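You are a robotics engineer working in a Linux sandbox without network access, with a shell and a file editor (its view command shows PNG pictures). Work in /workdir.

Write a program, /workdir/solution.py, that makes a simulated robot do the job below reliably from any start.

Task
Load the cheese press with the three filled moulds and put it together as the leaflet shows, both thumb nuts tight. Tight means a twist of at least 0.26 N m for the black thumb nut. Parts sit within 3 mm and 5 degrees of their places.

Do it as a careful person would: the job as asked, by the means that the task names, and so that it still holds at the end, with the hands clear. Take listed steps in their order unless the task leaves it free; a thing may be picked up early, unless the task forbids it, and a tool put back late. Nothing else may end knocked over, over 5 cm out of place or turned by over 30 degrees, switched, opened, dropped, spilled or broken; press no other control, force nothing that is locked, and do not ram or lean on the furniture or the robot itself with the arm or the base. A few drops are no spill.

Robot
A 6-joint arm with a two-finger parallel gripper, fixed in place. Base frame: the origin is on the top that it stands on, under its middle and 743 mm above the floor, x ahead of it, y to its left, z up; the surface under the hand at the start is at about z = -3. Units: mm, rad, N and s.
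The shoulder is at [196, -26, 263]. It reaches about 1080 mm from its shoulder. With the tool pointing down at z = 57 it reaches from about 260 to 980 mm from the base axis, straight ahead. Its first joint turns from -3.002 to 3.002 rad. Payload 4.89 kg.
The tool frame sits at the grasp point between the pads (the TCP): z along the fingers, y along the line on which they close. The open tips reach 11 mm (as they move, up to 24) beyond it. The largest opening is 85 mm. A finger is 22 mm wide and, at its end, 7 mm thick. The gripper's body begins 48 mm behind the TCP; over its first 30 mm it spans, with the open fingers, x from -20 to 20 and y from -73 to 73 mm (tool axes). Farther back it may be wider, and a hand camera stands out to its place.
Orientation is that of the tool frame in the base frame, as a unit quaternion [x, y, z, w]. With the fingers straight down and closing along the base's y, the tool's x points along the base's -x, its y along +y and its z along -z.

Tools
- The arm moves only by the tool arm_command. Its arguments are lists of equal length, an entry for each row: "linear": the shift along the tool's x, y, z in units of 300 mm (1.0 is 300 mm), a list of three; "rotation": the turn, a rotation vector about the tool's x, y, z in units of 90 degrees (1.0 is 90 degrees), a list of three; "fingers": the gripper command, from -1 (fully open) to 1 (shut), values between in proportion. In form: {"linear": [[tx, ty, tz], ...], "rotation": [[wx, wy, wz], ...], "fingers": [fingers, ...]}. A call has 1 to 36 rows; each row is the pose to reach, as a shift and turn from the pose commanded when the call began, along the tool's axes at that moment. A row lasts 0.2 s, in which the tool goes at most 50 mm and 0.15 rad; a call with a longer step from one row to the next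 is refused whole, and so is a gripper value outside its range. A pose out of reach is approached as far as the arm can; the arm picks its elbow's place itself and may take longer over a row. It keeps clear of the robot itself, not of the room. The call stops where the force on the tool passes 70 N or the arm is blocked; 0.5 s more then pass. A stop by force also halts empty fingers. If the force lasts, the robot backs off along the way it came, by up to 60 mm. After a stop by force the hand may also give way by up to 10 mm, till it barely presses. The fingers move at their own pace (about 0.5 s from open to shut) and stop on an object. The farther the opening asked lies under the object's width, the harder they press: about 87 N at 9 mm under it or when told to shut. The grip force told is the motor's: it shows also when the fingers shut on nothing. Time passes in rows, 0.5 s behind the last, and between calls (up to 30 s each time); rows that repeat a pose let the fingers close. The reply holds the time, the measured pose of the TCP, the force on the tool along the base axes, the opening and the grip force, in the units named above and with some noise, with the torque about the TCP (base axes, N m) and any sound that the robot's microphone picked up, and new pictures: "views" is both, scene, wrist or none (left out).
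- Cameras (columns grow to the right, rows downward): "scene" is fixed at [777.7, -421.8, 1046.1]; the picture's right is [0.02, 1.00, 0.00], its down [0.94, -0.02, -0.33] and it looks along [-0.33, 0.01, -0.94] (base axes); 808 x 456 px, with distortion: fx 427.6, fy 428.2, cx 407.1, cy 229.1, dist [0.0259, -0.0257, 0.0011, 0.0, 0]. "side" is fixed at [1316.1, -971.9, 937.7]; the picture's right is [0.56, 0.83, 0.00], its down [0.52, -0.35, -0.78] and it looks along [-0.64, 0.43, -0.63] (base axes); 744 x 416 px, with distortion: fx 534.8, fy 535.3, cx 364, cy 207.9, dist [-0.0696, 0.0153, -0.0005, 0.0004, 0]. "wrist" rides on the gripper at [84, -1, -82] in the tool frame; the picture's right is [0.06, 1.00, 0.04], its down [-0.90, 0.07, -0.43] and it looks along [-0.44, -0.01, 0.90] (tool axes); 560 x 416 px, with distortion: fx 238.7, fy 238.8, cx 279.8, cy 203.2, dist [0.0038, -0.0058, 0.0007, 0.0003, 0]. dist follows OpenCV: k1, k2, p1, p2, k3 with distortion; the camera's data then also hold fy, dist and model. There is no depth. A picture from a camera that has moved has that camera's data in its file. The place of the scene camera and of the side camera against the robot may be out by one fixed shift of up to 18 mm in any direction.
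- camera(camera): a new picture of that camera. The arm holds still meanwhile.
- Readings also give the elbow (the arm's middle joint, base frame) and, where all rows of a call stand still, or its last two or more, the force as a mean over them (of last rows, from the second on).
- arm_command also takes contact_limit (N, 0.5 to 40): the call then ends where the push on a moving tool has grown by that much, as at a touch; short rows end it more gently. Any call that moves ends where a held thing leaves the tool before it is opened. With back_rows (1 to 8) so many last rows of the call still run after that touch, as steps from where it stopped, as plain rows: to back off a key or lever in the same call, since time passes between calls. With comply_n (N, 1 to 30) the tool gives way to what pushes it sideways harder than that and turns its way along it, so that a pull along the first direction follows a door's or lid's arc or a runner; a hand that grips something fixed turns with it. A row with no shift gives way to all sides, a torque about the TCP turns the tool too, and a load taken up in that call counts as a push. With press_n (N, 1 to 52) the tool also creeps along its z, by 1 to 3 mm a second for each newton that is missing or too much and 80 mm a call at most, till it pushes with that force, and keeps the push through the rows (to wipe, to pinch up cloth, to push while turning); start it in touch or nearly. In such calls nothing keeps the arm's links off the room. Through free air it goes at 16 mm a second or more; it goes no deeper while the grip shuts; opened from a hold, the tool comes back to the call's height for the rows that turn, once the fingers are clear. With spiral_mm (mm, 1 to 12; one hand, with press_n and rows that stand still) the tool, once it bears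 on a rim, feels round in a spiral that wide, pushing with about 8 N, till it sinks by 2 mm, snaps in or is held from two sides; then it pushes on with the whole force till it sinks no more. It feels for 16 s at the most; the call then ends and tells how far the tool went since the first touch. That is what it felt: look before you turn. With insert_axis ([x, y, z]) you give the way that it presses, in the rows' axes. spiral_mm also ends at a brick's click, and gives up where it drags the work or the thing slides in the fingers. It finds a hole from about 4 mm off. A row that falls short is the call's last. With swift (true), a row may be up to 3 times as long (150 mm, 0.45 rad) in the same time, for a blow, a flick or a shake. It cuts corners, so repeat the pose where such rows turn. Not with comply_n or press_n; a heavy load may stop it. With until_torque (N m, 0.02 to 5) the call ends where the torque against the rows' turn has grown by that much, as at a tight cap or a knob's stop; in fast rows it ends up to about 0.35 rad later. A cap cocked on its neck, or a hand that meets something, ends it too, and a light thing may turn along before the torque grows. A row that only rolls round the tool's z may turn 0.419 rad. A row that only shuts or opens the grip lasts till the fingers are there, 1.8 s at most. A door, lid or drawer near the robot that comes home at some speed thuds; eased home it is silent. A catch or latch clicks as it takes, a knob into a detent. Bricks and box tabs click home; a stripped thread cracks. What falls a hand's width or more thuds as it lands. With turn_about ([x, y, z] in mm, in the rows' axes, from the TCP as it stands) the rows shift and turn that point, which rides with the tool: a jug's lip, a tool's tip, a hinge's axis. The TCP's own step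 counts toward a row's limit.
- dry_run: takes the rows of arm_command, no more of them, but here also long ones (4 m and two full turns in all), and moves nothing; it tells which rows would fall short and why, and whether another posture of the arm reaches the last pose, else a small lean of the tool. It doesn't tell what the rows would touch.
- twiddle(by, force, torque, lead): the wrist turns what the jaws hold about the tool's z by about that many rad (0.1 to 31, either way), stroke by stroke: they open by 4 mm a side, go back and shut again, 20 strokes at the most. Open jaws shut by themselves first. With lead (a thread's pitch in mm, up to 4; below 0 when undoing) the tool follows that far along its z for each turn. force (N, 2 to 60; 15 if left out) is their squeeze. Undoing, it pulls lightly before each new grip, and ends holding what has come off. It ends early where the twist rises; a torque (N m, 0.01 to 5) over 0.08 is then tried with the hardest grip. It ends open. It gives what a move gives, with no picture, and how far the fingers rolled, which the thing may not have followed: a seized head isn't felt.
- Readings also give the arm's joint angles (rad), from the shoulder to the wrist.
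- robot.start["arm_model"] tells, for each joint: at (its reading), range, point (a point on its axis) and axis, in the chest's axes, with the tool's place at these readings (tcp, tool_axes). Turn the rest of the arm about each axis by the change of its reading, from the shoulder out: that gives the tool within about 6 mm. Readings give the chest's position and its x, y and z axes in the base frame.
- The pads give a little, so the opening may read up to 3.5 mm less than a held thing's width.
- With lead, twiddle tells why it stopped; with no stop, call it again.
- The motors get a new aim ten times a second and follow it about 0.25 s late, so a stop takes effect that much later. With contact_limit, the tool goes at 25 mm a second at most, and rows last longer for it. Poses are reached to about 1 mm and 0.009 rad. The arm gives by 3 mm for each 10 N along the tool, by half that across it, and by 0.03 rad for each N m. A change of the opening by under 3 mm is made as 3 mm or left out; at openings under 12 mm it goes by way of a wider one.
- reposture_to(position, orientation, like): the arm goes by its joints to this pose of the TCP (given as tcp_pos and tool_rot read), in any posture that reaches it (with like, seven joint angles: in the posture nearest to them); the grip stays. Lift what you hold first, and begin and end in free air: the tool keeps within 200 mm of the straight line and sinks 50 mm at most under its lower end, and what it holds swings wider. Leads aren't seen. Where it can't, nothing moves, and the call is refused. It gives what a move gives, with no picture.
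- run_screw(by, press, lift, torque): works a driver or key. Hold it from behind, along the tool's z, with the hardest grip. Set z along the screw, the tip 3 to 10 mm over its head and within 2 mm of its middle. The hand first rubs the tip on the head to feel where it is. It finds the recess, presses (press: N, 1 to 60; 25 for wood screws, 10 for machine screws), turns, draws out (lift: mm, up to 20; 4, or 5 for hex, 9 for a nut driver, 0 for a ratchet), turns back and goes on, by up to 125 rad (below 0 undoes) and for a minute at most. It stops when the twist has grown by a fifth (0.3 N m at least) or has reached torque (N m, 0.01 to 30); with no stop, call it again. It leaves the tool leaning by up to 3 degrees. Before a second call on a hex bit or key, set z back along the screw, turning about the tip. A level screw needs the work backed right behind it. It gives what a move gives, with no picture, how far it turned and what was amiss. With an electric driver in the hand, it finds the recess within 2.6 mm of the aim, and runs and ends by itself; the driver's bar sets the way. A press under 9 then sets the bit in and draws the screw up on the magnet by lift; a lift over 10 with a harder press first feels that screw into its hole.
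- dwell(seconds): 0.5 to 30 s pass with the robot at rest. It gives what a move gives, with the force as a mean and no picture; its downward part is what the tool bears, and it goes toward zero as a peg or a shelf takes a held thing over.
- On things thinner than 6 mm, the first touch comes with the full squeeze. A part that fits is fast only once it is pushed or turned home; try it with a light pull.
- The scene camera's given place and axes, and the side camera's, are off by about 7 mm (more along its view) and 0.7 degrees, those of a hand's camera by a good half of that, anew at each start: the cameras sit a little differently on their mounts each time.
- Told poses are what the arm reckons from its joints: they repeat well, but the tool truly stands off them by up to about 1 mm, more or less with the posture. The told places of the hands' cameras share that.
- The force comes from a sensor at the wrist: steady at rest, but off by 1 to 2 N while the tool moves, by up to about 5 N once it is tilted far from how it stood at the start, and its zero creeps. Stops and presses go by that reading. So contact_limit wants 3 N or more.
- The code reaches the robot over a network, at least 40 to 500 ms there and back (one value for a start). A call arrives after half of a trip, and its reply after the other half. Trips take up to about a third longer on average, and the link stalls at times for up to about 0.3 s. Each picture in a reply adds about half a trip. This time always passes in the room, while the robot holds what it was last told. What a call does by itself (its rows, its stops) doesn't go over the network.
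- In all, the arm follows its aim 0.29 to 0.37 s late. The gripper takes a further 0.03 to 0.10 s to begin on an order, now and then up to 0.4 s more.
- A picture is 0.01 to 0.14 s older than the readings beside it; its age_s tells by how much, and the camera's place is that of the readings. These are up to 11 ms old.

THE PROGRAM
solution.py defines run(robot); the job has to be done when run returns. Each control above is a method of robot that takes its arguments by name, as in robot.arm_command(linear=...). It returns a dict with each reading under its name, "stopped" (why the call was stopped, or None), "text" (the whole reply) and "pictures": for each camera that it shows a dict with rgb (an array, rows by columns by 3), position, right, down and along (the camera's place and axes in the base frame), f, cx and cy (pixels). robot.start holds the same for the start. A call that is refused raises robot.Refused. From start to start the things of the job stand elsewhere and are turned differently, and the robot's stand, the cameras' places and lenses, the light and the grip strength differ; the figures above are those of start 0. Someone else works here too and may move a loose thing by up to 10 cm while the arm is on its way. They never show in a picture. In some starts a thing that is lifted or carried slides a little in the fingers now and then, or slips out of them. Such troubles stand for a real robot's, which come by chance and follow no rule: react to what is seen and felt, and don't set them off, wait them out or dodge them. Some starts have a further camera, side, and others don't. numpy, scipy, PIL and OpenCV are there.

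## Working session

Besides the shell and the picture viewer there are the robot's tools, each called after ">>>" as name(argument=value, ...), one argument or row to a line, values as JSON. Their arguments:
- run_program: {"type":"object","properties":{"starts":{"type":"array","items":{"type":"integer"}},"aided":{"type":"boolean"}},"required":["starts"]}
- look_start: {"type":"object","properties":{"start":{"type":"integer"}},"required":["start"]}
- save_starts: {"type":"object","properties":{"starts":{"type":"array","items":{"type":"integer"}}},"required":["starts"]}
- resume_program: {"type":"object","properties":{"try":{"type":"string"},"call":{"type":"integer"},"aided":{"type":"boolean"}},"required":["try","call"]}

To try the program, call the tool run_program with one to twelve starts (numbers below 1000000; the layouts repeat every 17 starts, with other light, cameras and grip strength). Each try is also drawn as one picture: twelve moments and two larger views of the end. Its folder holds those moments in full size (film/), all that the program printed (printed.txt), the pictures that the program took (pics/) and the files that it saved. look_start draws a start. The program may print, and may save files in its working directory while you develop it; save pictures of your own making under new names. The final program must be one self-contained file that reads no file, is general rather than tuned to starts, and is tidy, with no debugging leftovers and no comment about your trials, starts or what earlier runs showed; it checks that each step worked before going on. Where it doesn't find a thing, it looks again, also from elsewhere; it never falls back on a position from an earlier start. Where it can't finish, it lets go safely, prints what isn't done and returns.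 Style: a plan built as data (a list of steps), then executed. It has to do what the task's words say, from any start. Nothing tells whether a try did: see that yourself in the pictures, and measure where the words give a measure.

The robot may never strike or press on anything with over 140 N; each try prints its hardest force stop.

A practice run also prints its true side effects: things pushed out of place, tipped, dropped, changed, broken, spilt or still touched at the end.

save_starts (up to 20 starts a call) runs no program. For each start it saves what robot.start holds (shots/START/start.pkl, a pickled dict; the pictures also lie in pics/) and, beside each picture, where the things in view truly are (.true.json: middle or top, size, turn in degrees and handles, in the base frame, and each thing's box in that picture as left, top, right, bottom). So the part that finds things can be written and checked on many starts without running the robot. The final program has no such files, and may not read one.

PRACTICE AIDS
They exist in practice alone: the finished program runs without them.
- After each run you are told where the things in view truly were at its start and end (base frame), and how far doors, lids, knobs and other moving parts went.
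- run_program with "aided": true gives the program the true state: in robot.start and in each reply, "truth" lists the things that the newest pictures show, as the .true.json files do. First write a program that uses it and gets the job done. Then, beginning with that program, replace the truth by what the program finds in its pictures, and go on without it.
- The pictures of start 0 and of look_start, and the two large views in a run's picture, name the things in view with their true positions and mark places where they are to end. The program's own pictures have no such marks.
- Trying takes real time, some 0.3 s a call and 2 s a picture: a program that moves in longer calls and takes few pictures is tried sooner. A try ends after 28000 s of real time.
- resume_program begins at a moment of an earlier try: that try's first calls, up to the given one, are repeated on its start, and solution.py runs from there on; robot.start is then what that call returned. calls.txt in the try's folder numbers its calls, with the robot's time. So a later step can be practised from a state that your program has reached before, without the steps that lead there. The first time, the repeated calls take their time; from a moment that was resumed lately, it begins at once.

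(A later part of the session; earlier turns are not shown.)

```bash
cd /workdir && cat dev/g_job.py
```

```text
# -------------------------------------------------------------------------------------- the job

# x: the place along the base; entry, seat: the heights of a part's underside where it meets its guide and where it rests.
Step = namedtuple("Step", "action kind x entry seat", defaults=(None, 0.0, 0.0, 0.0))
RECESS, CURD, KNOBS, THREAD = 18.0, 61.0, 99.0, 160.5
LEAD, FREE_TURNS = 1.25, 3.4
SNUG, TIGHT = 0.15, 0.5

PLAN = (
    [Step("find_press"), Step("find_parts"), Step("fit", BLOCK, 0.0, 15.5, PLATE)]
    + [Step("fit", MOULD, PITCH * k, PLATE + BLOCK.height, RECESS) for k in (0, -1, 1)]
    + [Step("fit", FOLLOWER, PITCH * k, RECESS + MOULD.height, CURD) for k in (0, -1, 1)]
    + [Step("fit", WOOD, 0.0, POST_TOP + 1, KNOBS)]
    + [Step("fit", SPRING, POST_X * k, POST_TOP + 1, KNOBS + WOOD.height) for k in SIGNS]
    + [Step("fit", STEEL, 0.0, POST_TOP + 1, KNOBS + WOOD.height + SPRING.height)]
    + [Step(action, NUT, POST_X * k, POST_TOP + 1, THREAD) for k in SIGNS for action in ("fit", "run_down")]
    + [Step("level", NUT, POST_X)]
    + [Step("tighten", NUT, POST_X * k) for k in (-1, 1, -1)]
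    + [Step("stand_back")]
)

Grip = namedtuple("Grip", "price T opening close far")


class Job(Cell):
    """The actions of the plan."""

    def __init__(self, robot):
        super().__init__(robot, [step.kind for step in PLAN if step.action == "fit"])
        self.held_seen = self.source = None
        self.turned = {}

    # Taking a part

    def grips(self, thing):
        """Tool poses that would hold the part, each with a price."""
        kind, scale = thing.kind, thing.scale
        if kind.long:
            yaws, slides = (0, np.pi), np.arange(-40, 41, 10)
        else:
            yaws, slides = np.radians(np.arange(0, 360, 15)), (0,)
        tips = max(kind.tips * scale, 1 if thing.at[2] - self.base.at[2] < 13 * scale else -3)
        for lean in (0, -5, -10, -15, -20, -25, -30, -35, -40, -45, -50):
            for yaw, slide in itertools.product(yaws, slides):
                slant = np.radians(lean)
                pad = 8.0 if kind is not MOULD else 14.0
                height = tips + pad * np.cos(slant) + 11 * abs(np.sin(slant)) * (kind.long or kind is NUT)
                T = (thing.T @ hand(slide * heading(yaw) + height * UP, yaw, slant)
                     @ pose((0, 0, pad - finger_reach(kind.grip * scale))))
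                best = -20 if kind is BLOCK else 0
                yield (8 - lean if lean else 0) + 0.3 * abs(slide - best), T

    def plan_grip(self, thing, step):
        """The best grip, with the opening to come with and two poses to look from on the way."""
        points = self.obstacles(but=thing)
        near = points[norm(points - thing.at) < 260]
        best = None
        for price, T in self.grips(thing):
            limit = best.price if best else np.inf
            if price >= limit or not self.linkage.reaches(T, 12):
                continue
            close, far = T @ pose((0, 0, -65)), self.raised(T @ pose((0 if thing.kind.long else -50, 0, -150)), 0)
            if not (self.linkage.reaches(close) and self.linkage.reaches(far, 5)):
                continue
            price += abs(self.linkage.solve(T)[0] - self.arm.roll) + max(self.arm_cost(U, points) for U in (T, close, far))
            if thing.kind is BLOCK and price < limit:
                price += self.plan_seat(thing.moved(inverse(T) @ thing.T), step)[0]
            for spare, extra in ((18, 0), (12, 3), (7, 10)):
                opening = min(thing.kind.grip * thing.scale + spare, WIDE)
                if price + extra < limit:
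                    fingers, body = np.min([self.gaps(U, opening, near) for U in (T, T @ pose((0, 0, -25)), close)], 0)
                    total = price + extra + 2 * max(0, 5 - fingers) ** 2 + 0.5 * max(0, 12 - body) ** 2
                    if total < limit:
                        limit, best = total, Grip(total, T, opening, close, far)
        if not best:
            raise Trouble(f"the {thing.kind.name} is out of reach")
        return best

    def nearest(self, kind, at):
        return min((thing for thing in self.loose if thing.kind is kind), key=lambda thing: norm(thing.at - at), default=None)

    def shows_well(self, thing, view):
        """How well the picture agrees with the part being where it is thought to be."""
        others = [other for other in self.loose + self.fixtures() if norm(other.at - thing.at) > 12 or other.kind is not thing.kind]
        return refine(thing, [view], 0.2, 0.2, 0.002, reaches=(3, 2), others=others).score

    def approach(self, step):
        """Comes close over a part of the step's kind and measures it from two places."""
        kind = step.kind
        for _ in range(6):
            if not self.nearest(kind, self.base.at):
                self.find_parts()
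            things = [thing for thing in self.loose if thing.kind is kind]
            if not things:
                break
            grip, guess = min(((self.plan_grip(thing, step), thing) for thing in things), key=lambda pair: pair[0].price)
            self.travel(grip.far, WIDE)
            far = self.look()
            self.scan(far, guess.at, 170)
            thing = self.nearest(kind, guess.at)
            if not thing or norm(thing.at - guess.at) > 40:
                continue
            self.travel(self.plan_grip(thing, step).close)
            close = self.look()
            others = [other for other in self.loose + self.fixtures() if other is not thing]
            exact = refine(thing, [far, close], tilt=0.05 if kind.long else 0, reaches=(8, 6, 4, 3, 2, 2), others=others)
            if kind.long and tilt_of(exact.T) < 0.025:
                exact = refine(exact.moved(upright(exact.at, yaw_of(exact.T))), [far, close], reaches=(2, 2), others=others)
            if self.shows_well(exact, close) > 0.42:
                self.loose[self.loose.index(thing)] = exact
                return exact
            self.scan(close, thing.at, 130)
        raise Trouble(f"no {kind.name} was found")

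    def reach_for(self, thing, grip):
        """Brings the open fingers down around the part."""
        arm, kind = self.arm, thing.kind
        overlap = (kind.height - max(kind.tips, 0)) * thing.scale
        if norm(turn_of(inverse(arm.T) @ grip.close)) > 0.1:
            self.travel(grip.close)
        arm.move(grip.T @ pose((0, 0, -overlap - 16)), step=12.0, opening=grip.opening)
        if self.shows_well(thing, self.look()) < 0.3:
            raise Trouble(f"the {kind.name} has moved")
        if not arm.move(grip.T, step=3.0, contact_limit=6):
            short = (inverse(arm.T) @ grip.T)[2, 3]
            if short > max(0.4 * overlap, 1.5) - min(kind.tips, 0):
                raise Trouble(f"the fingers met something beside the {kind.name}")
            arm.shift(-(finger_reach(kind.grip * thing.scale) - finger_reach(arm.opening) + 0.3) * arm.T[:3, 2])
        if self.shows_well(thing, self.look()) < 0.25:
            raise Trouble(f"the {kind.name} has moved")

    def take(self, step):
        thing = self.approach(step)
        kind, arm = thing.kind, self.arm
        grip = self.plan_grip(thing, step)
        try:
            self.reach_for(thing, grip)
            arm.rest(opening=kind.grip * thing.scale - kind.squeeze)
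            if not arm.grips(kind.grip * thing.scale):
                raise Trouble(f"the fingers did not close on the {kind.name}")
        except Trouble:
            arm.rest(opening=grip.opening)
            arm.move(grip.close, step=15.0)
            raise
        view = self.look()
        self.loose.remove(thing)
        self.source = thing
        self.held = self.centred(thing.moved(inverse(view.tool) @ thing.T))
        self.held_seen = self.see_held(view, self.held, 0.1, (4, 3, 2, 2))
        arm.move(shifted(grip.T, 8 * UP) if self.linkage.reaches(shifted(grip.T, 8 * UP)) else grip.T, grip.close, step=15.0)

    @staticmethod
    def centred(held):
        """A part in the tool frame, as the closing pads leave it."""
        angle = np.arctan2(held.T[1, 1], held.T[1, 0])
        if held.kind.long:
            angle -= wrap(angle - np.pi / 2, np.pi)
        pivot = held.point((0, 0, held.kind.face))
        turn = np.cross(held.T[:3, :3] @ heading(angle), (0, 1, 0))
        return held.moved(pose(pivot * (1, 0, 1), turn) @ pose(-pivot) @ held.T)

    @staticmethod
    def see_held(view, held, freedom, reaches, start=(0, 0, 0)):
        """Where the picture shows the held part, in the tool frame; start is a first guess of its slide (x, z, tip)."""
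        pads = np.array([0, 0, finger_reach(view.opening) - 8])

        def trial(x):
            return held.moved(pose(pads + x[:3] + (start[0], 0, start[1]), x[3:] + (0, start[2], 0)) @ pose(-pads) @ held.T)

        fit = Fit(held.kind, [view], lambda x, _: inverse(view.T) @ view.tool @ trial(x).matrix,
                  np.multiply((3, 0.5, 3, 0.003, 0.03, 0.005), freedom), reaches)
        seen = trial(fit.x)
        seen.score = fit.support
        return seen

    def check_hold(self, view):
        """Follows a slide of the part in the fingers. True if there was none to be seen."""
        kind = self.held.kind
        if not self.arm.grips(kind.grip * self.held.scale):
            raise Trouble(f"the {kind.name} has left the fingers")
        if kind in (WOOD, STEEL):
            return True
        same = self.see_held(view, self.held_seen, 0.3, (2, 2))
        starts = [(0, 0, 0), (0, 4, 0), (0, 9, 0), (4, 0, 0), (-4, 0, 0), (0, 2, 0.1), (0, 2, -0.1)]
        seen = max((self.see_held(view, self.held_seen, 1, (6, 4, 3, 2, 2), start) for start in starts), key=lambda thing: thing.score)
        old, new = (view.project(apply(view.tool, thing.point(kind.skin))) for thing in (self.held_seen, seen))
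        if seen.score < same.score + 0.15 or np.median(norm(new - old)) < 2.5:
            return True
        self.held = self.held.moved(seen.T @ inverse(self.held_seen.T) @ self.held.T)
        self.held_seen = seen
        return False

    def let_go(self):
        arm = self.arm
        arm.rest(opening=min(arm.opening + 10, WIDE))
        self.held = None
        arm.shift(-45 * arm.T[:3, 2], step=15.0)

    def lift_off(self, step):
        """Draws the held part back from its guide, or leaves it there if it sticks."""
        if not self.arm.shift((step.entry + 22 - self.felt()) * self.base.scale * UP, step=3.0, contact_limit=12):
            self.let_go()
            raise Trouble(f"the {step.kind.name} sticks on its way in")

    def put_back(self):
        """Sets the held part down where it came from."""
        T = self.source.T @ inverse(self.held.T)
        self.travel(self.raised(T @ pose((0, 0, -65)), 0))
        self.arm.move(shifted(T, -4 * UP), step=3.0, contact_limit=5)
        self.loose.append(self.source)

    def clear(self):
        """Ends whatever went wrong with the hand open and lifted."""
        try:
            if self.held and self.arm.grips(self.held.kind.grip * self.held.scale):
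                self.put_back()
        finally:
            self.let_go()

    # Seating it

    def plan_seat(self, held, step):
        """The price of the best way to hold the part in its seat, and the part's turn on the base for it."""
        points = np.vstack([thing.point(thing.kind.skin) for thing in self.fixtures()])
        opening = held.kind.grip * held.scale + 10
        best = (np.inf, 0.0)
        for turn in (0, np.pi) if held.kind.long else np.radians(np.arange(0, 360, 10)):
            T = self.seat_pose(held, step, turn, step.seat)
            above = self.seat_pose(held, step, turn, step.entry + 25)
            if self.linkage.reaches(T) and self.linkage.reaches(above):
                angle = self.linkage.solve(T)[0]
                price = 5 * abs(angle + 2) if held.kind is NUT else abs(angle - self.arm.roll)
                price += 4 * max(0, -np.sign(step.x) * T[:3, 0] @ self.base.T[:3, 0])
                if price < best[0]:
                    fingers, body = np.min([self.gaps(U, opening, points) for U in (T, above)], 0)
                    price += self.arm_cost(T, points) + 2 * max(0, 4 - fingers) ** 2 + 0.5 * max(0, 16 - body) ** 2
                    best = min(best, (price, turn))
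        return best

    def seat_pose(self, held, step, turn, height):
        return self.base.T @ upright(np.array([step.x, 0, height]) * self.base.scale, turn) @ inverse(held.T)

    def felt(self):
        """The height of the held part's underside on the press."""
        return self.base.local((self.arm.T @ self.held.T)[:3, 3])[2]

    def line_up(self, step):
        """Holds the part just over its guide."""
        spots = np.array([[x, 0, 0] for x in ((-POST_X, POST_X) if step.kind.long else (step.x,))])
        for _ in range(4):
            price, turn = self.plan_seat(self.held, step)
            if price == np.inf:
                raise Trouble(f"the place of the {step.kind.name} is out of reach")
            self.travel(self.seat_pose(self.held, step, turn, step.entry + 22))
            view = self.look()
            if all([self.check_hold(view), self.check_base(view, spots)]):
                break
        self.arm.move(self.seat_pose(self.held, step, turn, step.entry + 9), step=8.0)

    def feel_in(self, width):
        self.arm.rest(press_n=8, spiral_mm=width, insert_axis=(-UP @ self.arm.aim[:3, :3]).tolist())

    def lower(self, step, width):
        """Lowers the part into its seat, feeling for the way in where it catches. True if it got there."""
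        seated = step.seat + min(6, 0.55 * (step.entry - step.seat))
        for _ in range(8):
            height = self.felt()
            if height > max(step.entry - 5, step.seat + 16):
                goal, pace, limit = step.entry - 6, 1.0, 5
            elif height > step.seat + 16:
                goal, pace, limit = step.seat + 10, 3.0, 10
            else:
                goal, pace, limit = step.seat - 10, 1.0, 7
            if self.arm.shift((goal - height) * self.base.scale * UP, step=pace, contact_limit=limit):
                if goal < step.seat:
                    return False
                continue
            height = self.felt()
            if not self.arm.grips(step.kind.grip * self.base.scale):
                raise Trouble(f"the {step.kind.name} has left the fingers")
            if step.kind is NUT:
                if width > 2.5:
                    self.feel_in(width - 1.5)
                return self.start_thread(step)
            if height < seated:
                return True
            self.feel_in(width)
            if self.felt() > height - 0.7 or self.felt() < seated:
                return self.felt() < min(step.entry - 2, step.seat + 11)
        return False

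    def seat(self, step):
        self.check_hold(self.look())
        for width in (2.5, 4, 6):
            self.line_up(step)
            if self.lower(step, width):
                break
            self.lift_off(step)
        else:
            raise Trouble(f"the {step.kind.name} does not go into its place")
        yaw = yaw_of(self.base.T if step.kind.long else self.arm.T @ self.held.T)
        placed = Thing(step.kind, upright(self.base.point((step.x, 0, step.seat)), yaw), self.base.scale)
        self.fitted[step.kind, step.x] = placed
        if step.kind is NUT:
            self.held = None
        else:
            self.let_go()
            view = self.look()
            self.check_base(view, np.array([[step.x, 0, 0]]))
            self.shows_well(placed, view)

    def fit(self, step):
        self.take(step)
        self.seat(step)

    # The thumb nuts

    def start_thread(self, step):
        """Turns the nut onto its post. True if it then withstands a light pull."""
        arm, before = self.arm, self.arm.roll
        angle = min(self.linkage.roll_limit - 0.3 - before, 5.0)
        axis = (arm.T @ self.held.T)[:3, 3]
        about = [upright(axis, -turn) @ pose(-axis) @ arm.aim for turn in np.linspace(0, angle, 37)[1:]]
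        arm.follow([shifted(T, -(0.8 + LEAD * angle / (2 * np.pi) * k / 36) * UP) for k, T in enumerate(about)], until_torque=0.3)
        self.turned[step.x] = angle if not arm.reply["stopped"] else arm.roll - before
        arm.shift(4 * UP, step=1.0)
        arm.rest()
        holds = arm.force[2] < -3.5
        if holds:
            arm.shift(-3 * UP)
        return holds

    def follow_nut(self, step):
        """The closed fingers tell where the nut is along the line on which they close."""
        across = self.arm.T[:3, 1] * (1, 1, 0)
        self.move_base(shifted(self.base.T, across * (across @ (self.arm.T[:3, 3] - self.base.point((step.x, 0, 0))))))

    def grip_nut(self, step, squeeze=6):
        """Takes a nut on its post anew, with the wrist wound back."""
        arm, scale = self.arm, self.base.scale
        width = NUT.grip * scale

        def wound():
            at = self.base.point((step.x, 0, THREAD + NUT.tips - 2))
            T = hand(at + (finger_reach(width) - LEAD * self.turned[step.x] / (2 * np.pi)) * UP, 0)
            return T @ upright((0, 0, 0), 0.15 - self.linkage.roll_limit - self.linkage.solve(T)[0])

        arm.rest(1, opening=width + 12)
        if norm((wound() - arm.T)[:3, 3]) > 25:
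            arm.shift(-45 * arm.T[:3, 2], step=15.0)
            for _ in range(3):
                self.travel(shifted(wound(), 45 * UP))
                if self.check_base(self.look(), np.array([[step.x, 0, 0]])):
                    break
            if not arm.move(wound(), step=5.0, contact_limit=8):
                raise Trouble("the fingers do not get around a thumb nut")
        else:
            back = self.linkage.solve(wound())[0] - arm.roll
            arm.move(wound() @ upright((0, 0, 0), -back))
            arm.twist(back)
        arm.rest(1, opening=width - squeeze)
        if not arm.grips(width):
            raise Trouble("the fingers did not close on a thumb nut")
        self.follow_nut(step)

    def screw(self, step, angle, pace):
        """Turns a nut on by the angle, in strokes. False if it came to bear before."""
        arm, goal = self.arm, self.turned[step.x] + angle
        while self.turned[step.x] < goal - 0.2:
            self.grip_nut(step)
            before = arm.roll
            free = arm.twist(min(goal - self.turned[step.x], self.linkage.roll_limit - 0.1 - before), pace, until_torque=SNUG)
            self.turned[step.x] += arm.roll - before
            self.follow_nut(step)
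            if not free:
                return False
        return True

    def run_down(self, step):
        """Runs a nut down to just over the steel bar: one nut alone would tip the bars."""
        self.screw(step, 2 * np.pi * FREE_TURNS - self.turned[step.x], 0.4)

    def level(self, step):
        """Turns one nut until the tipping bars meet the other, then sets both to where the bars lie level."""
        if self.screw(step, 8 * np.pi, 0.2):
            raise Trouble("a thumb nut does not come to bear")
        pivot = PITCH + FOLLOWER.grip / 2
        back = (self.turned[step.x] - self.turned[-step.x]) * (POST_X - pivot) / (2 * POST_X) + 0.3
        even = self.turned[step.x] - back
        while self.turned[step.x] > even + 0.1:
            if self.arm.roll - (self.turned[step.x] - even) < -self.linkage.roll_limit:
                width = NUT.grip * self.base.scale
                self.arm.rest(1, opening=width + 12)
                self.arm.twist(self.linkage.roll_limit - 0.1 - self.arm.roll)
                self.arm.rest(1, opening=width - 6)
            angle = min(self.turned[step.x] - even, self.arm.roll + self.linkage.roll_limit)
            self.arm.twist(-angle)
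            self.turned[step.x] -= angle
        self.screw(step._replace(x=-step.x), 4 * np.pi * FREE_TURNS, 0.2)

    def tighten(self, step):
        """Turns a nut on in small steps, never back, until it resists with the full twist."""
        arm = self.arm
        self.grip_nut(step, 10)
        twists = [0.0]
        for _ in range(70):
            angle = 0.03 if max(twists[-2:]) > SNUG or len(twists) < 3 else 0.08 if twists[-1] > 0.08 else 0.2
            if arm.roll + angle > self.linkage.roll_limit:
                self.grip_nut(step, 10)
            arm.twist(angle, 0.1)
            self.turned[step.x] += angle
            twists.append(arm.moment[2])
            if not arm.grips(NUT.grip * self.base.scale):
                raise Trouble("the fingers came off a thumb nut")
            if min(twists[-2:]) > TIGHT or twists[-1] > 1.5 * TIGHT:
                self.let_go()
                return
        raise Trouble("a thumb nut does not get tight")

    def execute(self, step):
        action = getattr(self, step.action)
        for tries_left in reversed(range(5)):
            try:
                return action(step) if step.kind else action()
            except Trouble:
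                self.clear()
                if not tries_left:
                    raise


def describe(step):
    return step.action.replace("_", " ") + (f" {step.kind.name}" if step.kind else "")


def run(robot):
    job = Job(robot)
    for number, step in enumerate(PLAN):
        try:
            job.execute(step)
        except (Trouble, robot.Refused) as trouble:
            print(f"Stopped: {trouble}. Not done: {', '.join(map(describe, PLAN[number:]))}.")
            return
    print("The press is loaded and put together, and both thumb nuts are tight.")
```

```bash
cd /workdir && cat dev/debug.py dev/exp1.py dev/load.py; ls runs; ls runs/017_start0; ls tmp | head -80
```

```text
# ---- development wrapper
import pickle as _pk, time as _tm, sys as _sys, traceback as _tb
np.set_printoptions(suppress=True, linewidth=200, precision=2)
_LOG=[]; _N=[0]; _F=open('dbg.txt','w'); _T=[0]
def _p(*a): print(f'[{_N[0]} {_T[0]:.0f}s]',*a,file=_F,flush=True)
def _d(t): return f"{t.kind.name} {t.at.round(1)} yaw {np.degrees(yaw_of(t.T)):.1f} tilt {np.degrees(tilt_of(t.T)):.1f} sc {t.score:.2f}" if t else None
def _rel(a,b):
    m=a.point((0,0,a.kind.height/2))-b.point((0,0,b.kind.height/2)); return f"d {m.round(2)} r {np.degrees(turn_of(a.T@inverse(b.T))).round(2)} sc {a.score:.2f}"
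class _Spy:
    def __init__(s,r): s.r=r; s.start=r.start; s.Refused=r.Refused
    def __getattr__(s,n):
        def call(**k):
            _N[0]+=1; r=getattr(s.r,n)(**k); _T[0]=r.get('time',_T[0])
            if n!='camera':
                known=('stopped','mean force','time','tcp_pos','tool_rot','wrist_force','moment','opening','gripper_force','joint','elbow','chest')
                extra=[l for l in r['text'].split('\n') if not l.startswith(known)]
                _p('   .',n if n!='arm_command' else len(k['linear']),{a:b for a,b in k.items() if a not in('linear','rotation','fingers','insert_axis')} or '',r['tcp_pos'],'roll',r['joint angles'][6],'F',r['wrist_force'],'M',r['moment'],'o',r['opening'],r['gripper_force'],('STOP '+str(r['stopped']).split('; the commanded')[0]) if r['stopped'] else '',extra or '')
            if 'truth' in r: s.truth=r['truth']
            s.last=r
            return r
        return call
def _wrap(cls,name,after):
    f=getattr(cls,name,None)
    if f is None: return
    def g(self,*a,**k):
        pre=dict(vars(self))
        try: r=f(self,*a,**k)
        except Trouble as e: _p('TROUBLE in',name,e); raise
        after(self,pre,r,*a); return r
    setattr(cls,name,g)
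def _pack(t): return t and (t.kind.name,t.T,t.scale,t.score)
def _look(s,pre,v,*a):
    _LOG.append(dict(n=_N[0],tag=_sys._getframe(2).f_code.co_name,pictures=s.robot.last['pictures'],tool=v.tool,T=v.T,opening=v.opening,cast=v.cast,truth=s.robot.last.get('truth'),base=_pack(s.base),leaflet=_pack(s.leaflet),held=_pack(s.held),loose=[_pack(t) for t in s.loose],fitted=[_pack(t) for t in s.fitted.values()]))
_wrap(Cell,'look',_look); _wrap(Cell,'overview',_look)
_wrap(Cell,'calibrate',lambda s,p,r,*a:_p('calib',round(r,2),_d(s.base),round(s.base.scale*290,1),s.mount_error[:3,3],np.degrees(turn_of(s.mount_error))))
_wrap(Cell,'find_parts',lambda s,p,r,*a:_p('leaflet',_d(s.leaflet),'\n   '+'\n   '.join(map(_d,s.loose))))
_wrap(Cell,'scan',lambda s,p,r,*a:_p('scan +',[_d(t) for t in s.loose if t not in p['loose']],'-',[_d(t) for t in p['loose'] if all(norm(t.at-u.at)>20 for u in s.loose)]))
_wrap(Job,'approach',lambda s,p,r,*a:_p('approach',_d(r)))
_wrap(Job,'plan_grip',lambda s,p,r,*a:_p('  grip',a[0].kind.name,round(r[0],1),'lean',round(180-np.degrees(tilt_of(r[1]))),'open',round(r[2])))
_wrap(Job,'take',lambda s,p,r,*a:_p('held',_d(s.held),'seen',_rel(s.held_seen,s.held)))
_wrap(Job,'lower',lambda s,p,r,*a:_p('lowered',r,a[0].kind.name,s.base.local((s.arm.T@s.held.T)[:3,3])-(a[0].x,0,a[0].seat),'F',s.arm.force))
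_wrap(Job,'feel_in',lambda s,p,r,*a:_p('  spiral ->',round(s.felt(),1)))
_wrap(Job,'feel_plate',lambda s,p,r,*a:_p('plate',s.plate,'seen',s.base.point(PLATE*UP)[2]))
_wrap(Job,'shows_well',lambda s,p,r,*a:_p('  shows',_sys._getframe(2).f_code.co_name,a[0].kind.name,round(r,2)))
_wrap(Job,'check_hold',lambda s,p,r,*a:_p('  hold',r,'' if r else 'SLIDE '+_rel(s.held,p['held'])))
_wrap(Job,'check_base',lambda s,p,r,*a:_p('  base',r,_rel(s.base,p['base']),[round(x,2) for x in _SB[-2:]]))
_SB=[]
_wrap(Job,'see_base',lambda s,p,r,*a:_SB.append(float(r.score)))
_wrap(Job,'start_thread',lambda s,p,r,*a:_p('thread',r,s.arm.force))
for _n in ('screw','level','tighten'): _wrap(Job,_n,lambda s,p,r,*a,_n=_n:_p(_n,r,{k:round(float(v)/2/np.pi,2) for k,v in s.turned.items()}))
for _n in ('seat','reach_for','put_back','refind_base','grip_nut','find_press','travel','line_up'): _wrap(Job,_n,lambda *a:0)
_ex=Job.execute
def _execute(s,step):
    _p('=== STEP',describe(step),step.x,'real',round(_tm.time()-_T0)); _pk.dump(_LOG,open('log.pkl','wb')) if 0 else 0
    return _ex(s,step)
Job.execute=_execute
_T0=_tm.time()
_run=run
def run(robot):
    t0=_tm.time()
    try: _run(_Spy(robot))
    except Exception: _p(_tb.format_exc()); print(_tb.format_exc()[-400:])
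    finally:
        _p('real',round(_tm.time()-t0),'cpu',round(_tm.process_time())); _pk.dump(_LOG,open('log.pkl','wb'))

def _truth(job,tag):
    r=job.robot.camera(camera='scene').get('truth',[])+job.robot.camera(camera='wrist').get('truth',[])
    r={(t['name'],tuple(t['centre'])):t for t in r}.values()
    _p('TRUTH',tag,[(t['name'].split()[-1],t['foot_top_z'][0],t['yaw']) for t in sorted(r,key=lambda t:(t['name'],job.base.local(t['centre'])[0])) if any(n in t['name'] for n in ('nut','base','spring'))],{k:round(float(v)/2/np.pi,2) for k,v in job.turned.items()})
def _run(robot):
    job=Job(robot); arm=job.arm
    for step in PLAN:
        job.execute(step)
        if step.kind is NUT: _truth(job,step.action)
    for k in (1,-1):
        step=Step('fit',NUT,POST_X*k); _p('=== STEP undo',k)
        job.grip_nut(step,10)
        for n in range(10): arm.twist(-0.03)
        for n in range(8): arm.twist(-0.1)
        job.let_go(); _truth(job,'undone')
import pickle,glob,json,sys,time,os
for f in sorted(glob.glob('/workdir/dev/[a-z]_*.py')): exec(compile(open(f).read(),f,'exec'))
def reading_pose(r): return pose(r['tcp_pos'],Rotation.from_quat(r['tool_rot']).as_rotvec())
def wrist_views(L):
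    V=[]
    for r in L:
        if 'wrist' in r['pictures']:
            v=View(r['pictures']['wrist'],r['opening']); v.tool=reading_pose(r); v.tag=r['tag']; v.truth=r.get('truth'); V.append(v)
    return V
def draw(m,k=3,size=None):
    im=cv2.resize(np.clip(m.view.rgb,0,255).astype(np.uint8),None,fx=k,fy=k,interpolation=cv2.INTER_CUBIC)
    for p,n,o,w in zip(m.pixels,m.normals,m.offset,m.weight):
        a=tuple(np.int32(np.round((p+.5)*k-.5))); b=tuple(np.int32(np.round((p+n*o+.5)*k-.5)))
        cv2.line(im,a,b,(255,255,0),1); cv2.circle(im,a,1,(255,0,255) if w>.4 else (0,255,255),-1)
    if size and len(m.pixels):
        c=(m.pixels.min(0)+m.pixels.max(0))/2*k; h=(np.ptp(m.pixels,axis=0).max()/2+10)*k
        f=size/(2*h); im=cv2.warpAffine(im,np.array([[f,0,-f*(c[0]-h)],[0,f,-f*(c[1]-h)]]),(size,size),flags=cv2.INTER_AREA)
    elif size: im=cv2.resize(im,(size,size))
    return im
def sheet(ims,nc,name='tmp/o.png'):
    ims=list(ims)
    while len(ims)%nc: ims.append(ims[0]*0)
    cv2.imwrite(name,np.vstack([np.hstack(ims[i:i+nc]) for i in range(0,len(ims),nc)])[...,::-1])
002_start0
003_start0
004_start0
004_start1
004_start15
004_start5
007_start3
008_start3
009_start3
010_start3
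011_start3
012_start3
013_start3
014_start3
015_start0
015_start1
015_start15
015_start4
016_start0
016_start15
016_start3
017_start0
017_start1
017_start11
017_start15
017_start2
017_start3
017_start6
017_start8
calls.txt
dbg.txt
film
film.png
log.pkl
pics
printed.txt
solution.py
apptruth.py
cal.py
col.py
det.py
dims.py
exp2.py
exp3.py
exp4.py
h.py
heldtruth.py
heldview.py
leaf.png
leaf_00.png
leaf_02.png
leaf_03.png
leaf_04.png
leaf_05.png
leaf_06.png
leaf_07.png
leaf_08.png
leaf_09.png
leaf_10.png
leaf_11.png
leaf_12.png
leaf_13.png
leaf_14.png
leaf_15.png
leaf_16.png
leaf_17.png
leaf_19.png
leaf_20.png
leaf_21.png
leaf_22.png
leaf_23.png
leaf_24.png
leaf_25.png
leaf_26.png
leaf_27.png
leaf_28.png
leaf_30.png
leaf_31.png
leaf_32.png
leaf_33.png
leaf_34.png
leaf_35.png
leaf_36.png
leafhit.py
lf.py
m0.png
m12.png
m6.png
mont.py
o.png
o1.png
ortho.py
reach.py
show.py
tr.py
```

```bash
cd /workdir && for s in 2 6; do echo "== $s"; grep -n "STEP fit spring" -A400 runs/017_start$s/dbg.txt | grep -v "   \. " | head -40 | cut -c1-220; done; cat tmp/show.py
```

```text
== 2
286:[202 379s] === STEP fit spring -122.0 real 445
288-[205 383s] leaflet leaflet [384.1  -3.2   4.9] yaw 103.5 tilt 61.5 sc 0.68 
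289-   steel bar [ 131.7 -395.4   17.2] yaw 77.4 tilt 0.0 sc 0.42
290-   thumb nut [612.3  11.4   3.2] yaw 32.1 tilt 0.0 sc 0.89
291-   thumb nut [551.1  25.8   3.2] yaw 32.1 tilt 0.0 sc 0.84
292-[205 383s] TROUBLE in approach no spring was found
293-[205 383s] TROUBLE in take no spring was found
297-[210 393s] leaflet leaflet [384.1  -3.2   4.9] yaw 103.5 tilt 61.5 sc 0.68 
298-   steel bar [ 131.7 -395.4   17.2] yaw 77.4 tilt 0.0 sc 0.42
299-   thumb nut [612.3  11.4   3.2] yaw 32.1 tilt 0.0 sc 0.89
300-   thumb nut [551.1  25.8   3.2] yaw 32.1 tilt 0.0 sc 0.84
301-[210 393s] TROUBLE in approach no spring was found
302-[210 393s] TROUBLE in take no spring was found
306-[215 403s] leaflet leaflet [384.1  -3.2   4.9] yaw 103.5 tilt 61.5 sc 0.68 
307-   steel bar [ 131.7 -395.4   17.2] yaw 77.4 tilt 0.0 sc 0.42
308-   thumb nut [612.3  11.4   3.2] yaw 32.1 tilt 0.0 sc 0.89
309-   thumb nut [551.1  25.8   3.2] yaw 25.7 tilt 0.0 sc 0.84
310-[215 403s] TROUBLE in approach no spring was found
311-[215 403s] TROUBLE in take no spring was found
315-[220 412s] leaflet leaflet [384.1  -3.2   4.9] yaw 103.5 tilt 61.5 sc 0.68 
316-   steel bar [ 131.7 -395.4   17.2] yaw 77.4 tilt 0.0 sc 0.42
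317-   thumb nut [612.3  11.4   3.2] yaw 32.1 tilt 0.0 sc 0.89
318-   thumb nut [551.1  25.8   3.2] yaw 32.1 tilt 0.0 sc 0.83
319-[220 412s] TROUBLE in approach no spring was found
320-[220 412s] TROUBLE in take no spring was found
324-[225 422s] leaflet leaflet [384.1  -3.2   4.9] yaw 103.5 tilt 61.5 sc 0.68 
325-   steel bar [ 131.7 -395.4   17.2] yaw 77.4 tilt 0.0 sc 0.41
326-   thumb nut [614.1  11.4   3.2] yaw 32.1 tilt 0.0 sc 0.89
327-   thumb nut [551.1  25.8   3.2] yaw 32.1 tilt 0.0 sc 0.84
328-[225 422s] TROUBLE in approach no spring was found
329-[225 422s] TROUBLE in take no spring was found
332-[227 429s] Traceback (most recent call last):
333-  File "solution.py", line 1541, in run
334-    try: _run(_Spy(robot))
335-         ~~~~^^^^^^^^^^^^^
336-  File "solution.py", line 1553, in _run
337-    job.execute(step)
338-    ~~~~~~~~~~~^^^^^^
339-  File "solution.py", line 1535, in _execute
340-    return _ex(s,step)
== 6
267:[188 339s] === STEP fit spring -122.0 real 417
268-[188 339s]   grip spring 0.1 lean 0 open 36
270-[190 343s] scan + ['thumb nut [507.2 -65.8  -5.7] yaw 4.9 tilt 0.0 sc 0.55'] - ['spring [408.5 -28.5  -5.4] yaw 0.0 tilt 0.0 sc 0.56']
272-[193 349s] leaflet leaflet [ 270.1 -504.5  -13. ] yaw 86.9 tilt 61.5 sc 0.71 
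273-   spring [406.9 -29.   -5.4] yaw 0.0 tilt 0.0 sc 0.56
274-   spring [ 419.5 -137.    -5.4] yaw 0.0 tilt 0.0 sc 0.33
275-   steel bar [ 489.9 -209.8    8.6] yaw 175.8 tilt 0.0 sc 0.37
276-   thumb nut [ 604.9 -144.2   -5.4] yaw 30.0 tilt 0.0 sc 0.74
277-   thumb nut [514.9 -68.6  -5.4] yaw 0.0 tilt 0.0 sc 0.62
278-[193 349s]   grip spring 0.1 lean 0 open 36
279-[193 349s]   grip spring 0.1 lean 0 open 36
281-[195 360s] scan + ['steel bar [ 487.3 -211.1    8.1] yaw 175.7 tilt 0.3 sc 0.68', 'thumb nut [508.  -68.1  -6.3] yaw 4.1 tilt 0.0 sc 0.66'] - ['spring [406.9 -29.   -5.4] yaw 0.0 tilt 0.0 sc 0.56', 'spring [ 419.5 -1
283-[198 365s] leaflet leaflet [ 270.1 -504.5  -13. ] yaw 86.9 tilt 61.5 sc 0.71 
284-   spring [406.9 -29.   -5.4] yaw 0.0 tilt 0.0 sc 0.55
285-   spring [ 419.5 -137.    -5.4] yaw 0.0 tilt 0.0 sc 0.32
286-   steel bar [ 489.9 -209.8    8.6] yaw 175.8 tilt 0.0 sc 0.38
287-   thumb nut [ 604.9 -144.2   -5.4] yaw 30.0 tilt 0.0 sc 0.74
288-   thumb nut [514.9 -66.8  -5.4] yaw 0.0 tilt 0.0 sc 0.62
289-[198 365s]   grip spring 0.1 lean 0 open 36
290-[198 365s]   grip spring 0.1 lean 0 open 36
292-[200 377s] scan + ['steel bar [ 487.1 -210.7    8. ] yaw 175.7 tilt 0.2 sc 0.70', 'thumb nut [507.8 -67.8  -6. ] yaw 4.1 tilt 0.0 sc 0.65'] - ['spring [406.9 -29.   -5.4] yaw 0.0 tilt 0.0 sc 0.55', 'spring [ 419.5 -1
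294-[203 382s] leaflet leaflet [ 270.1 -504.5  -13. ] yaw 86.9 tilt 61.5 sc 0.71 
295-   spring [406.9 -29.   -5.4] yaw 0.0 tilt 0.0 sc 0.56
296-   spring [ 419.5 -137.    -5.4] yaw 0.0 tilt 0.0 sc 0.33
297-   steel bar [ 492.1 -209.8    8.6] yaw 175.8 tilt 0.0 sc 0.37
298-   thumb nut [ 604.9 -144.2   -5.4] yaw 30.0 tilt 0.0 sc 0.74
299-   thumb nut [514.9 -66.8  -5.4] yaw 0.0 tilt 0.0 sc 0.62
300-[203 382s]   grip spring 0.1 lean 0 open 36
301-[203 382s]   grip spring 0.1 lean 0 open 36
303-[205 393s] scan + ['steel bar [ 487.  -211.1    7.5] yaw 175.7 tilt 0.3 sc 0.69', 'thumb nut [507.6 -68.2  -6.1] yaw 4.2 tilt 0.0 sc 0.64'] - ['spring [406.9 -29.   -5.4] yaw 0.0 tilt 0.0 sc 0.56', 'spring [ 419.5 -1
305-[208 399s] leaflet leaflet [ 270.1 -504.5  -13. ] yaw 86.9 tilt 61.5 sc 0.71 
306-   spring [406.9 -29.   -5.4] yaw 0.0 tilt 0.0 sc 0.56
307-   spring [ 419.5 -137.    -5.4] yaw 0.0 tilt 0.0 sc 0.33
308-   steel bar [ 492.1 -209.8    8.6] yaw 175.8 tilt 0.0 sc 0.37
309-   thumb nut [ 604.9 -144.2   -5.4] yaw 30.0 tilt 0.0 sc 0.74
310-   thumb nut [514.9 -66.8  -5.4] yaw 0.0 tilt 0.0 sc 0.62
311-[208 399s]   grip spring 0.1 lean 0 open 36
312-[208 399s]   grip spring 0.1 lean 0 open 36
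314-[210 409s] scan + ['steel bar [ 487.  -211.     7.8] yaw 175.6 tilt 0.2 sc 0.68', 'thumb nut [507.6 -68.2  -5.9] yaw 4.0 tilt 0.0 sc 0.65'] - ['spring [406.9 -29.   -5.4] yaw 0.0 tilt 0.0 sc 0.56', 'spring [ 419.5 -1
316-[213 415s] leaflet leaflet [ 270.1 -504.5  -13. ] yaw 86.9 tilt 61.5 sc 0.71 
import pickle,sys,numpy as np,cv2
L=pickle.load(open(sys.argv[1]+'/log.pkl','rb'))
idx=eval(sys.argv[2]); sc=float(sys.argv[3]) if len(sys.argv)>3 else 1.4; nc=int(sys.argv[4]) if len(sys.argv)>4 else 2
ims=[]
for i in idx:
    p=list(L[i]['pictures'].values())[0]
    im=cv2.resize(p['rgb'],(int(560*sc),int(416*sc)),interpolation=cv2.INTER_CUBIC).copy()
    cv2.putText(im,f"{i} {L[i]['tag']}",(5,20),0,0.6,(255,255,0),2); ims.append(im)
while len(ims)%nc: ims.append(ims[0]*0)
cv2.imwrite('tmp/o.png',np.vstack([np.hstack(ims[i:i+nc]) for i in range(0,len(ims),nc)])[...,::-1])
```

View /workdir/runs/017_start2/film.png

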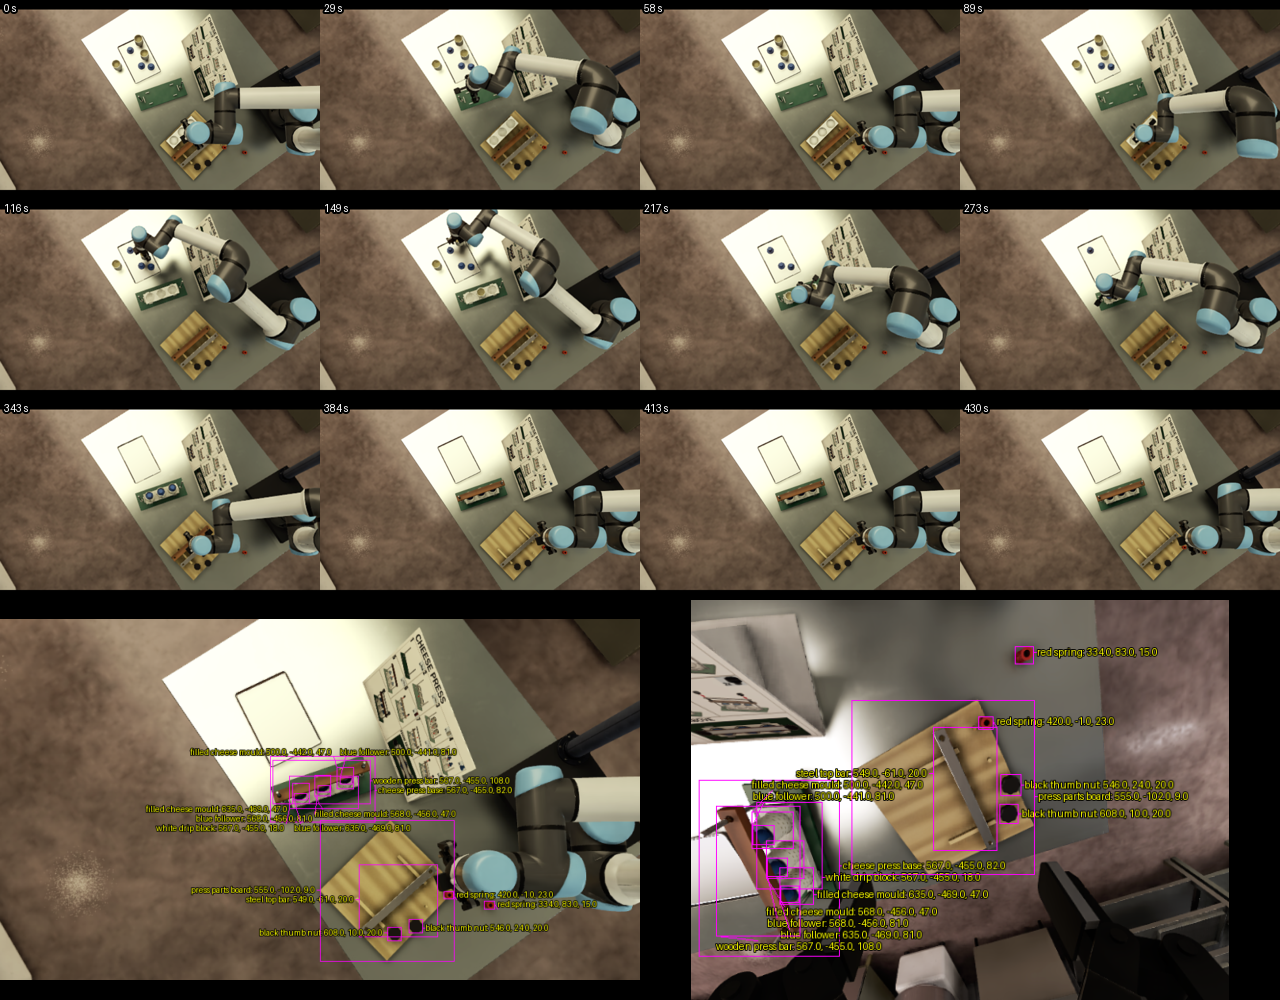

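```bash
cd /workdir && python3 -c "
import pickle
for s in (6,3,11):
    L=pickle.load(open(f'runs/017_start{s}/log.pkl','rb'))
    print(s,[(i,r['n'],r['tag']) for i,r in enumerate(L) if (s==6 and 185<r['n']<200) or (s==3 and 85<r['n']<130) or (s==11 and 205<r['n']<250)])
"; for s in 3 11; do echo == $s; grep -n "left the tool\|TROUBLE\|SLIDE" runs/017_start$s/dbg.txt | head -6 | cut -c1-250; done
```

```text
6 [(75, 188, 'seat'), (76, 190, 'approach'), (77, 192, 'find_parts'), (78, 193, 'survey'), (79, 195, 'approach'), (80, 197, 'find_parts'), (81, 198, 'survey')]
3 [(36, 89, 'seat'), (37, 91, 'approach'), (38, 93, 'approach'), (39, 95, 'reach_for'), (40, 97, 'reach_for'), (41, 99, 'take'), (42, 101, 'seat'), (43, 106, 'find_parts'), (44, 107, 'survey'), (45, 110, 'approach'), (46, 112, 'find_parts'), (47, 113, 'survey'), (48, 115, 'approach'), (49, 117, 'find_parts'), (50, 118, 'survey'), (51, 120, 'approach'), (52, 122, 'find_parts'), (53, 123, 'survey'), (54, 125, 'approach'), (55, 127, 'find_parts'), (56, 128, 'survey')]
11 [(84, 206, 'seat'), (85, 208, 'approach'), (86, 210, 'approach'), (87, 212, 'reach_for'), (88, 214, 'reach_for'), (89, 216, 'take'), (90, 218, 'seat'), (91, 220, 'line_up'), (92, 227, 'seat'), (93, 229, 'approach'), (94, 231, 'approach'), (95, 233, 'reach_for'), (96, 235, 'reach_for'), (97, 237, 'take'), (98, 239, 'seat'), (99, 244, 'find_parts'), (100, 245, 'survey'), (101, 247, 'approach'), (102, 249, 'find_parts')]
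== 3
113:[81 176s]   hold False SLIDE d [ 0.73 -0.12  2.88] r [ 0.02 -0.74 -0.  ] sc 0.72
143:[102 210s]    . 24  [310.1, -452.2, 173.6] roll -1.955 F [-0.5, -0.4, -0.1] M [0.11, -0.09, 0.0] o 49.7 0.0 STOP stopped in row 6: the held thing left the tool ['heard: thud']
144:[102 210s] TROUBLE in travel the arm was stopped on its way (stopped in row 6: the held thing left the tool; the commanded pose is now the measured one)
145:[102 210s] TROUBLE in line_up the arm was stopped on its way (stopped in row 6: the held thing left the tool; the commanded pose is now the measured one)
146:[102 210s] TROUBLE in seat the arm was stopped on its way (stopped in row 6: the held thing left the tool; the commanded pose is now the measured one)
240:[135 355s] TROUBLE in approach no mould was found
== 11
49:[37 93s]    . 6  [809.2, -53.6, 88.3] roll 0.6 F [-0.3, -0.2, 0.0] M [0.02, -0.03, 0.0] o 55.7 0.1 STOP stopped in row 6: the held thing left the tool 
51:[38 93s] TROUBLE in check_hold the drip block has left the fingers
52:[38 93s] TROUBLE in seat the drip block has left the fingers
116:[76 168s]   hold False SLIDE d [ 0.15 -0.57  6.44] r [-0.08 -1.1  -0.  ] sc 0.83
320:[218 390s]   hold False SLIDE d [ 0.47 -0.41 10.25] r [-0.   -0.58 -0.  ] sc 0.86
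350:[240 430s]    . 20  [804.9, 181.3, 134.0] roll -1.522 F [0.2, 0.3, -0.7] M [-0.05, 0.04, 0.0] o 14.7 0.0 STOP stopped in row 6: the held thing left the tool 
```

```bash
cd /workdir && python3 tmp/show.py runs/017_start6 "[76,79]" 1.3 2 && cp tmp/o.png tmp/a.png && python3 tmp/show.py runs/017_start3 "[43,45]" 1.3 2 && cp tmp/o.png tmp/b.png && python3 tmp/show.py runs/017_start11 "[99,101]" 1.3 2 && python3 -c "
import cv2,numpy as np
cv2.imwrite('tmp/o.png',np.vstack([cv2.imread('tmp/'+n+'.png') for n in 'abo']))"; sed -n 130,143p runs/017_start3/dbg.txt | cut -c1-200;  sed -n 338,350p runs/017_start11/dbg.txt | cut -c1-200; cat runs/017_start3/printed.txt
```

```text
[91 194s]   grip mould 0.1 lean 0 open 71
[92 196s]    . 4  [276.8, -496.2, 120.5] roll -2.459 F [-0.3, -0.1, 0.3] M [0.02, -0.04, 0.04] o 85.2 0.1  
[93 196s]   shows approach mould 0.79
[93 196s] approach mould [ 276.2 -495.9    3.1] yaw 0.0 tilt 0.0 sc 0.82
[93 196s]   grip mould 0.0 lean 0 open 71
[94 198s]    . 3  [276.1, -495.4, 103.4] roll -2.461 F [-0.3, 0.2, 1.2] M [0.0, -0.04, 0.01] o 71.3 0.1  
[95 198s]   shows reach_for mould 0.73
[96 203s]    . 18 {'contact_limit': 6} [276.4, -495.8, 54.4] roll -2.461 F [0.0, 0.2, 0.5] M [0.01, -0.02, 0.03] o 71.3 0.0  
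[97 203s]   shows reach_for mould 0.59
[98 205s]    . 2  [276.4, -495.8, 54.9] roll -2.452 F [0.0, -0.2, 1.1] M [0.08, -0.02, 0.0] o 53.5 30.6  
[100 207s]    . 6  [276.4, -495.4, 120.6] roll -2.452 F [-0.4, 0.5, -1.8] M [-0.02, -0.07, 0.0] o 53.5 30.4  
[100 207s] held mould [ 0.2 -0.  52. ] yaw -120.3 tilt 179.9 sc 0.82 seen d [-0.16  0.   -0.09] r [0. 0. 0.] sc 0.64
[101 207s]   hold True 
[102 210s]    . 24  [310.1, -452.2, 173.6] roll -1.955 F [-0.5, -0.4, -0.1] M [0.11, -0.09, 0.0] o 49.7 0.0 STOP stopped in row 6: the held thing left the tool ['heard: thud']
[230 418s]    . 4  [897.6, 292.2, 102.5] roll -1.648 F [0.3, 0.5, 0.1] M [-0.09, 0.07, 0.02] o 84.9 0.1  
[231 418s]   shows approach spring 0.86
[231 418s] approach spring [897.3 292.5  -5.8] yaw 0.0 tilt 0.0 sc 0.87
[231 418s]   grip spring 0.0 lean 0 open 38
[232 420s]    . 4  [897.1, 292.1, 67.0] roll -1.648 F [0.4, 0.2, -0.2] M [-0.04, 0.06, 0.03] o 38.0 0.0  
[233 420s]   shows reach_for spring 0.75
[234 424s]    . 13 {'contact_limit': 6} [897.3, 292.4, 33.2] roll -1.648 F [0.4, 0.0, -0.1] M [-0.01, 0.05, 0.01] o 38.0 0.1  
[235 424s]   shows reach_for spring 0.64
[236 425s]    . 2  [897.4, 292.4, 33.4] roll -1.648 F [0.2, -0.2, 0.1] M [0.02, 0.01, 0.0] o 19.6 41.2  
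[238 428s]    . 6  [897.4, 292.5, 98.2] roll -1.648 F [0.0, -0.2, -1.0] M [0.03, 0.0, 0.01] o 19.6 41.4  
[238 428s] held spring [ 0.2  0.  39.3] yaw -75.1 tilt 180.0 sc 0.87 seen d [ 0.07 -0.01  0.06] r [-0.   -0.01 -0.  ] sc 0.50
[239 428s]   hold True 
[240 430s]    . 20  [804.9, 181.3, 134.0] roll -1.522 F [0.2, 0.3, -0.7] M [-0.05, 0.04, 0.0] o 14.7 0.0 STOP stopped in row 6: the held thing left the tool 
~~~~~~~~~^^^^^^
  File "solution.py", line 1507, in g
    try: r=f(self,*a,**k)
           ~^^^^^^^^^^^^^
  File "solution.py", line 1168, in take
    thing = self.approach(step)
  File "solution.py", line 1507, in g
    try: r=f(self,*a,**k)
           ~^^^^^^^^^^^^^
  File "solution.py", line 1148, in approach
    raise Trouble(f"no {kind.name} was found")
<run_path>.Trouble: no mould was found
```

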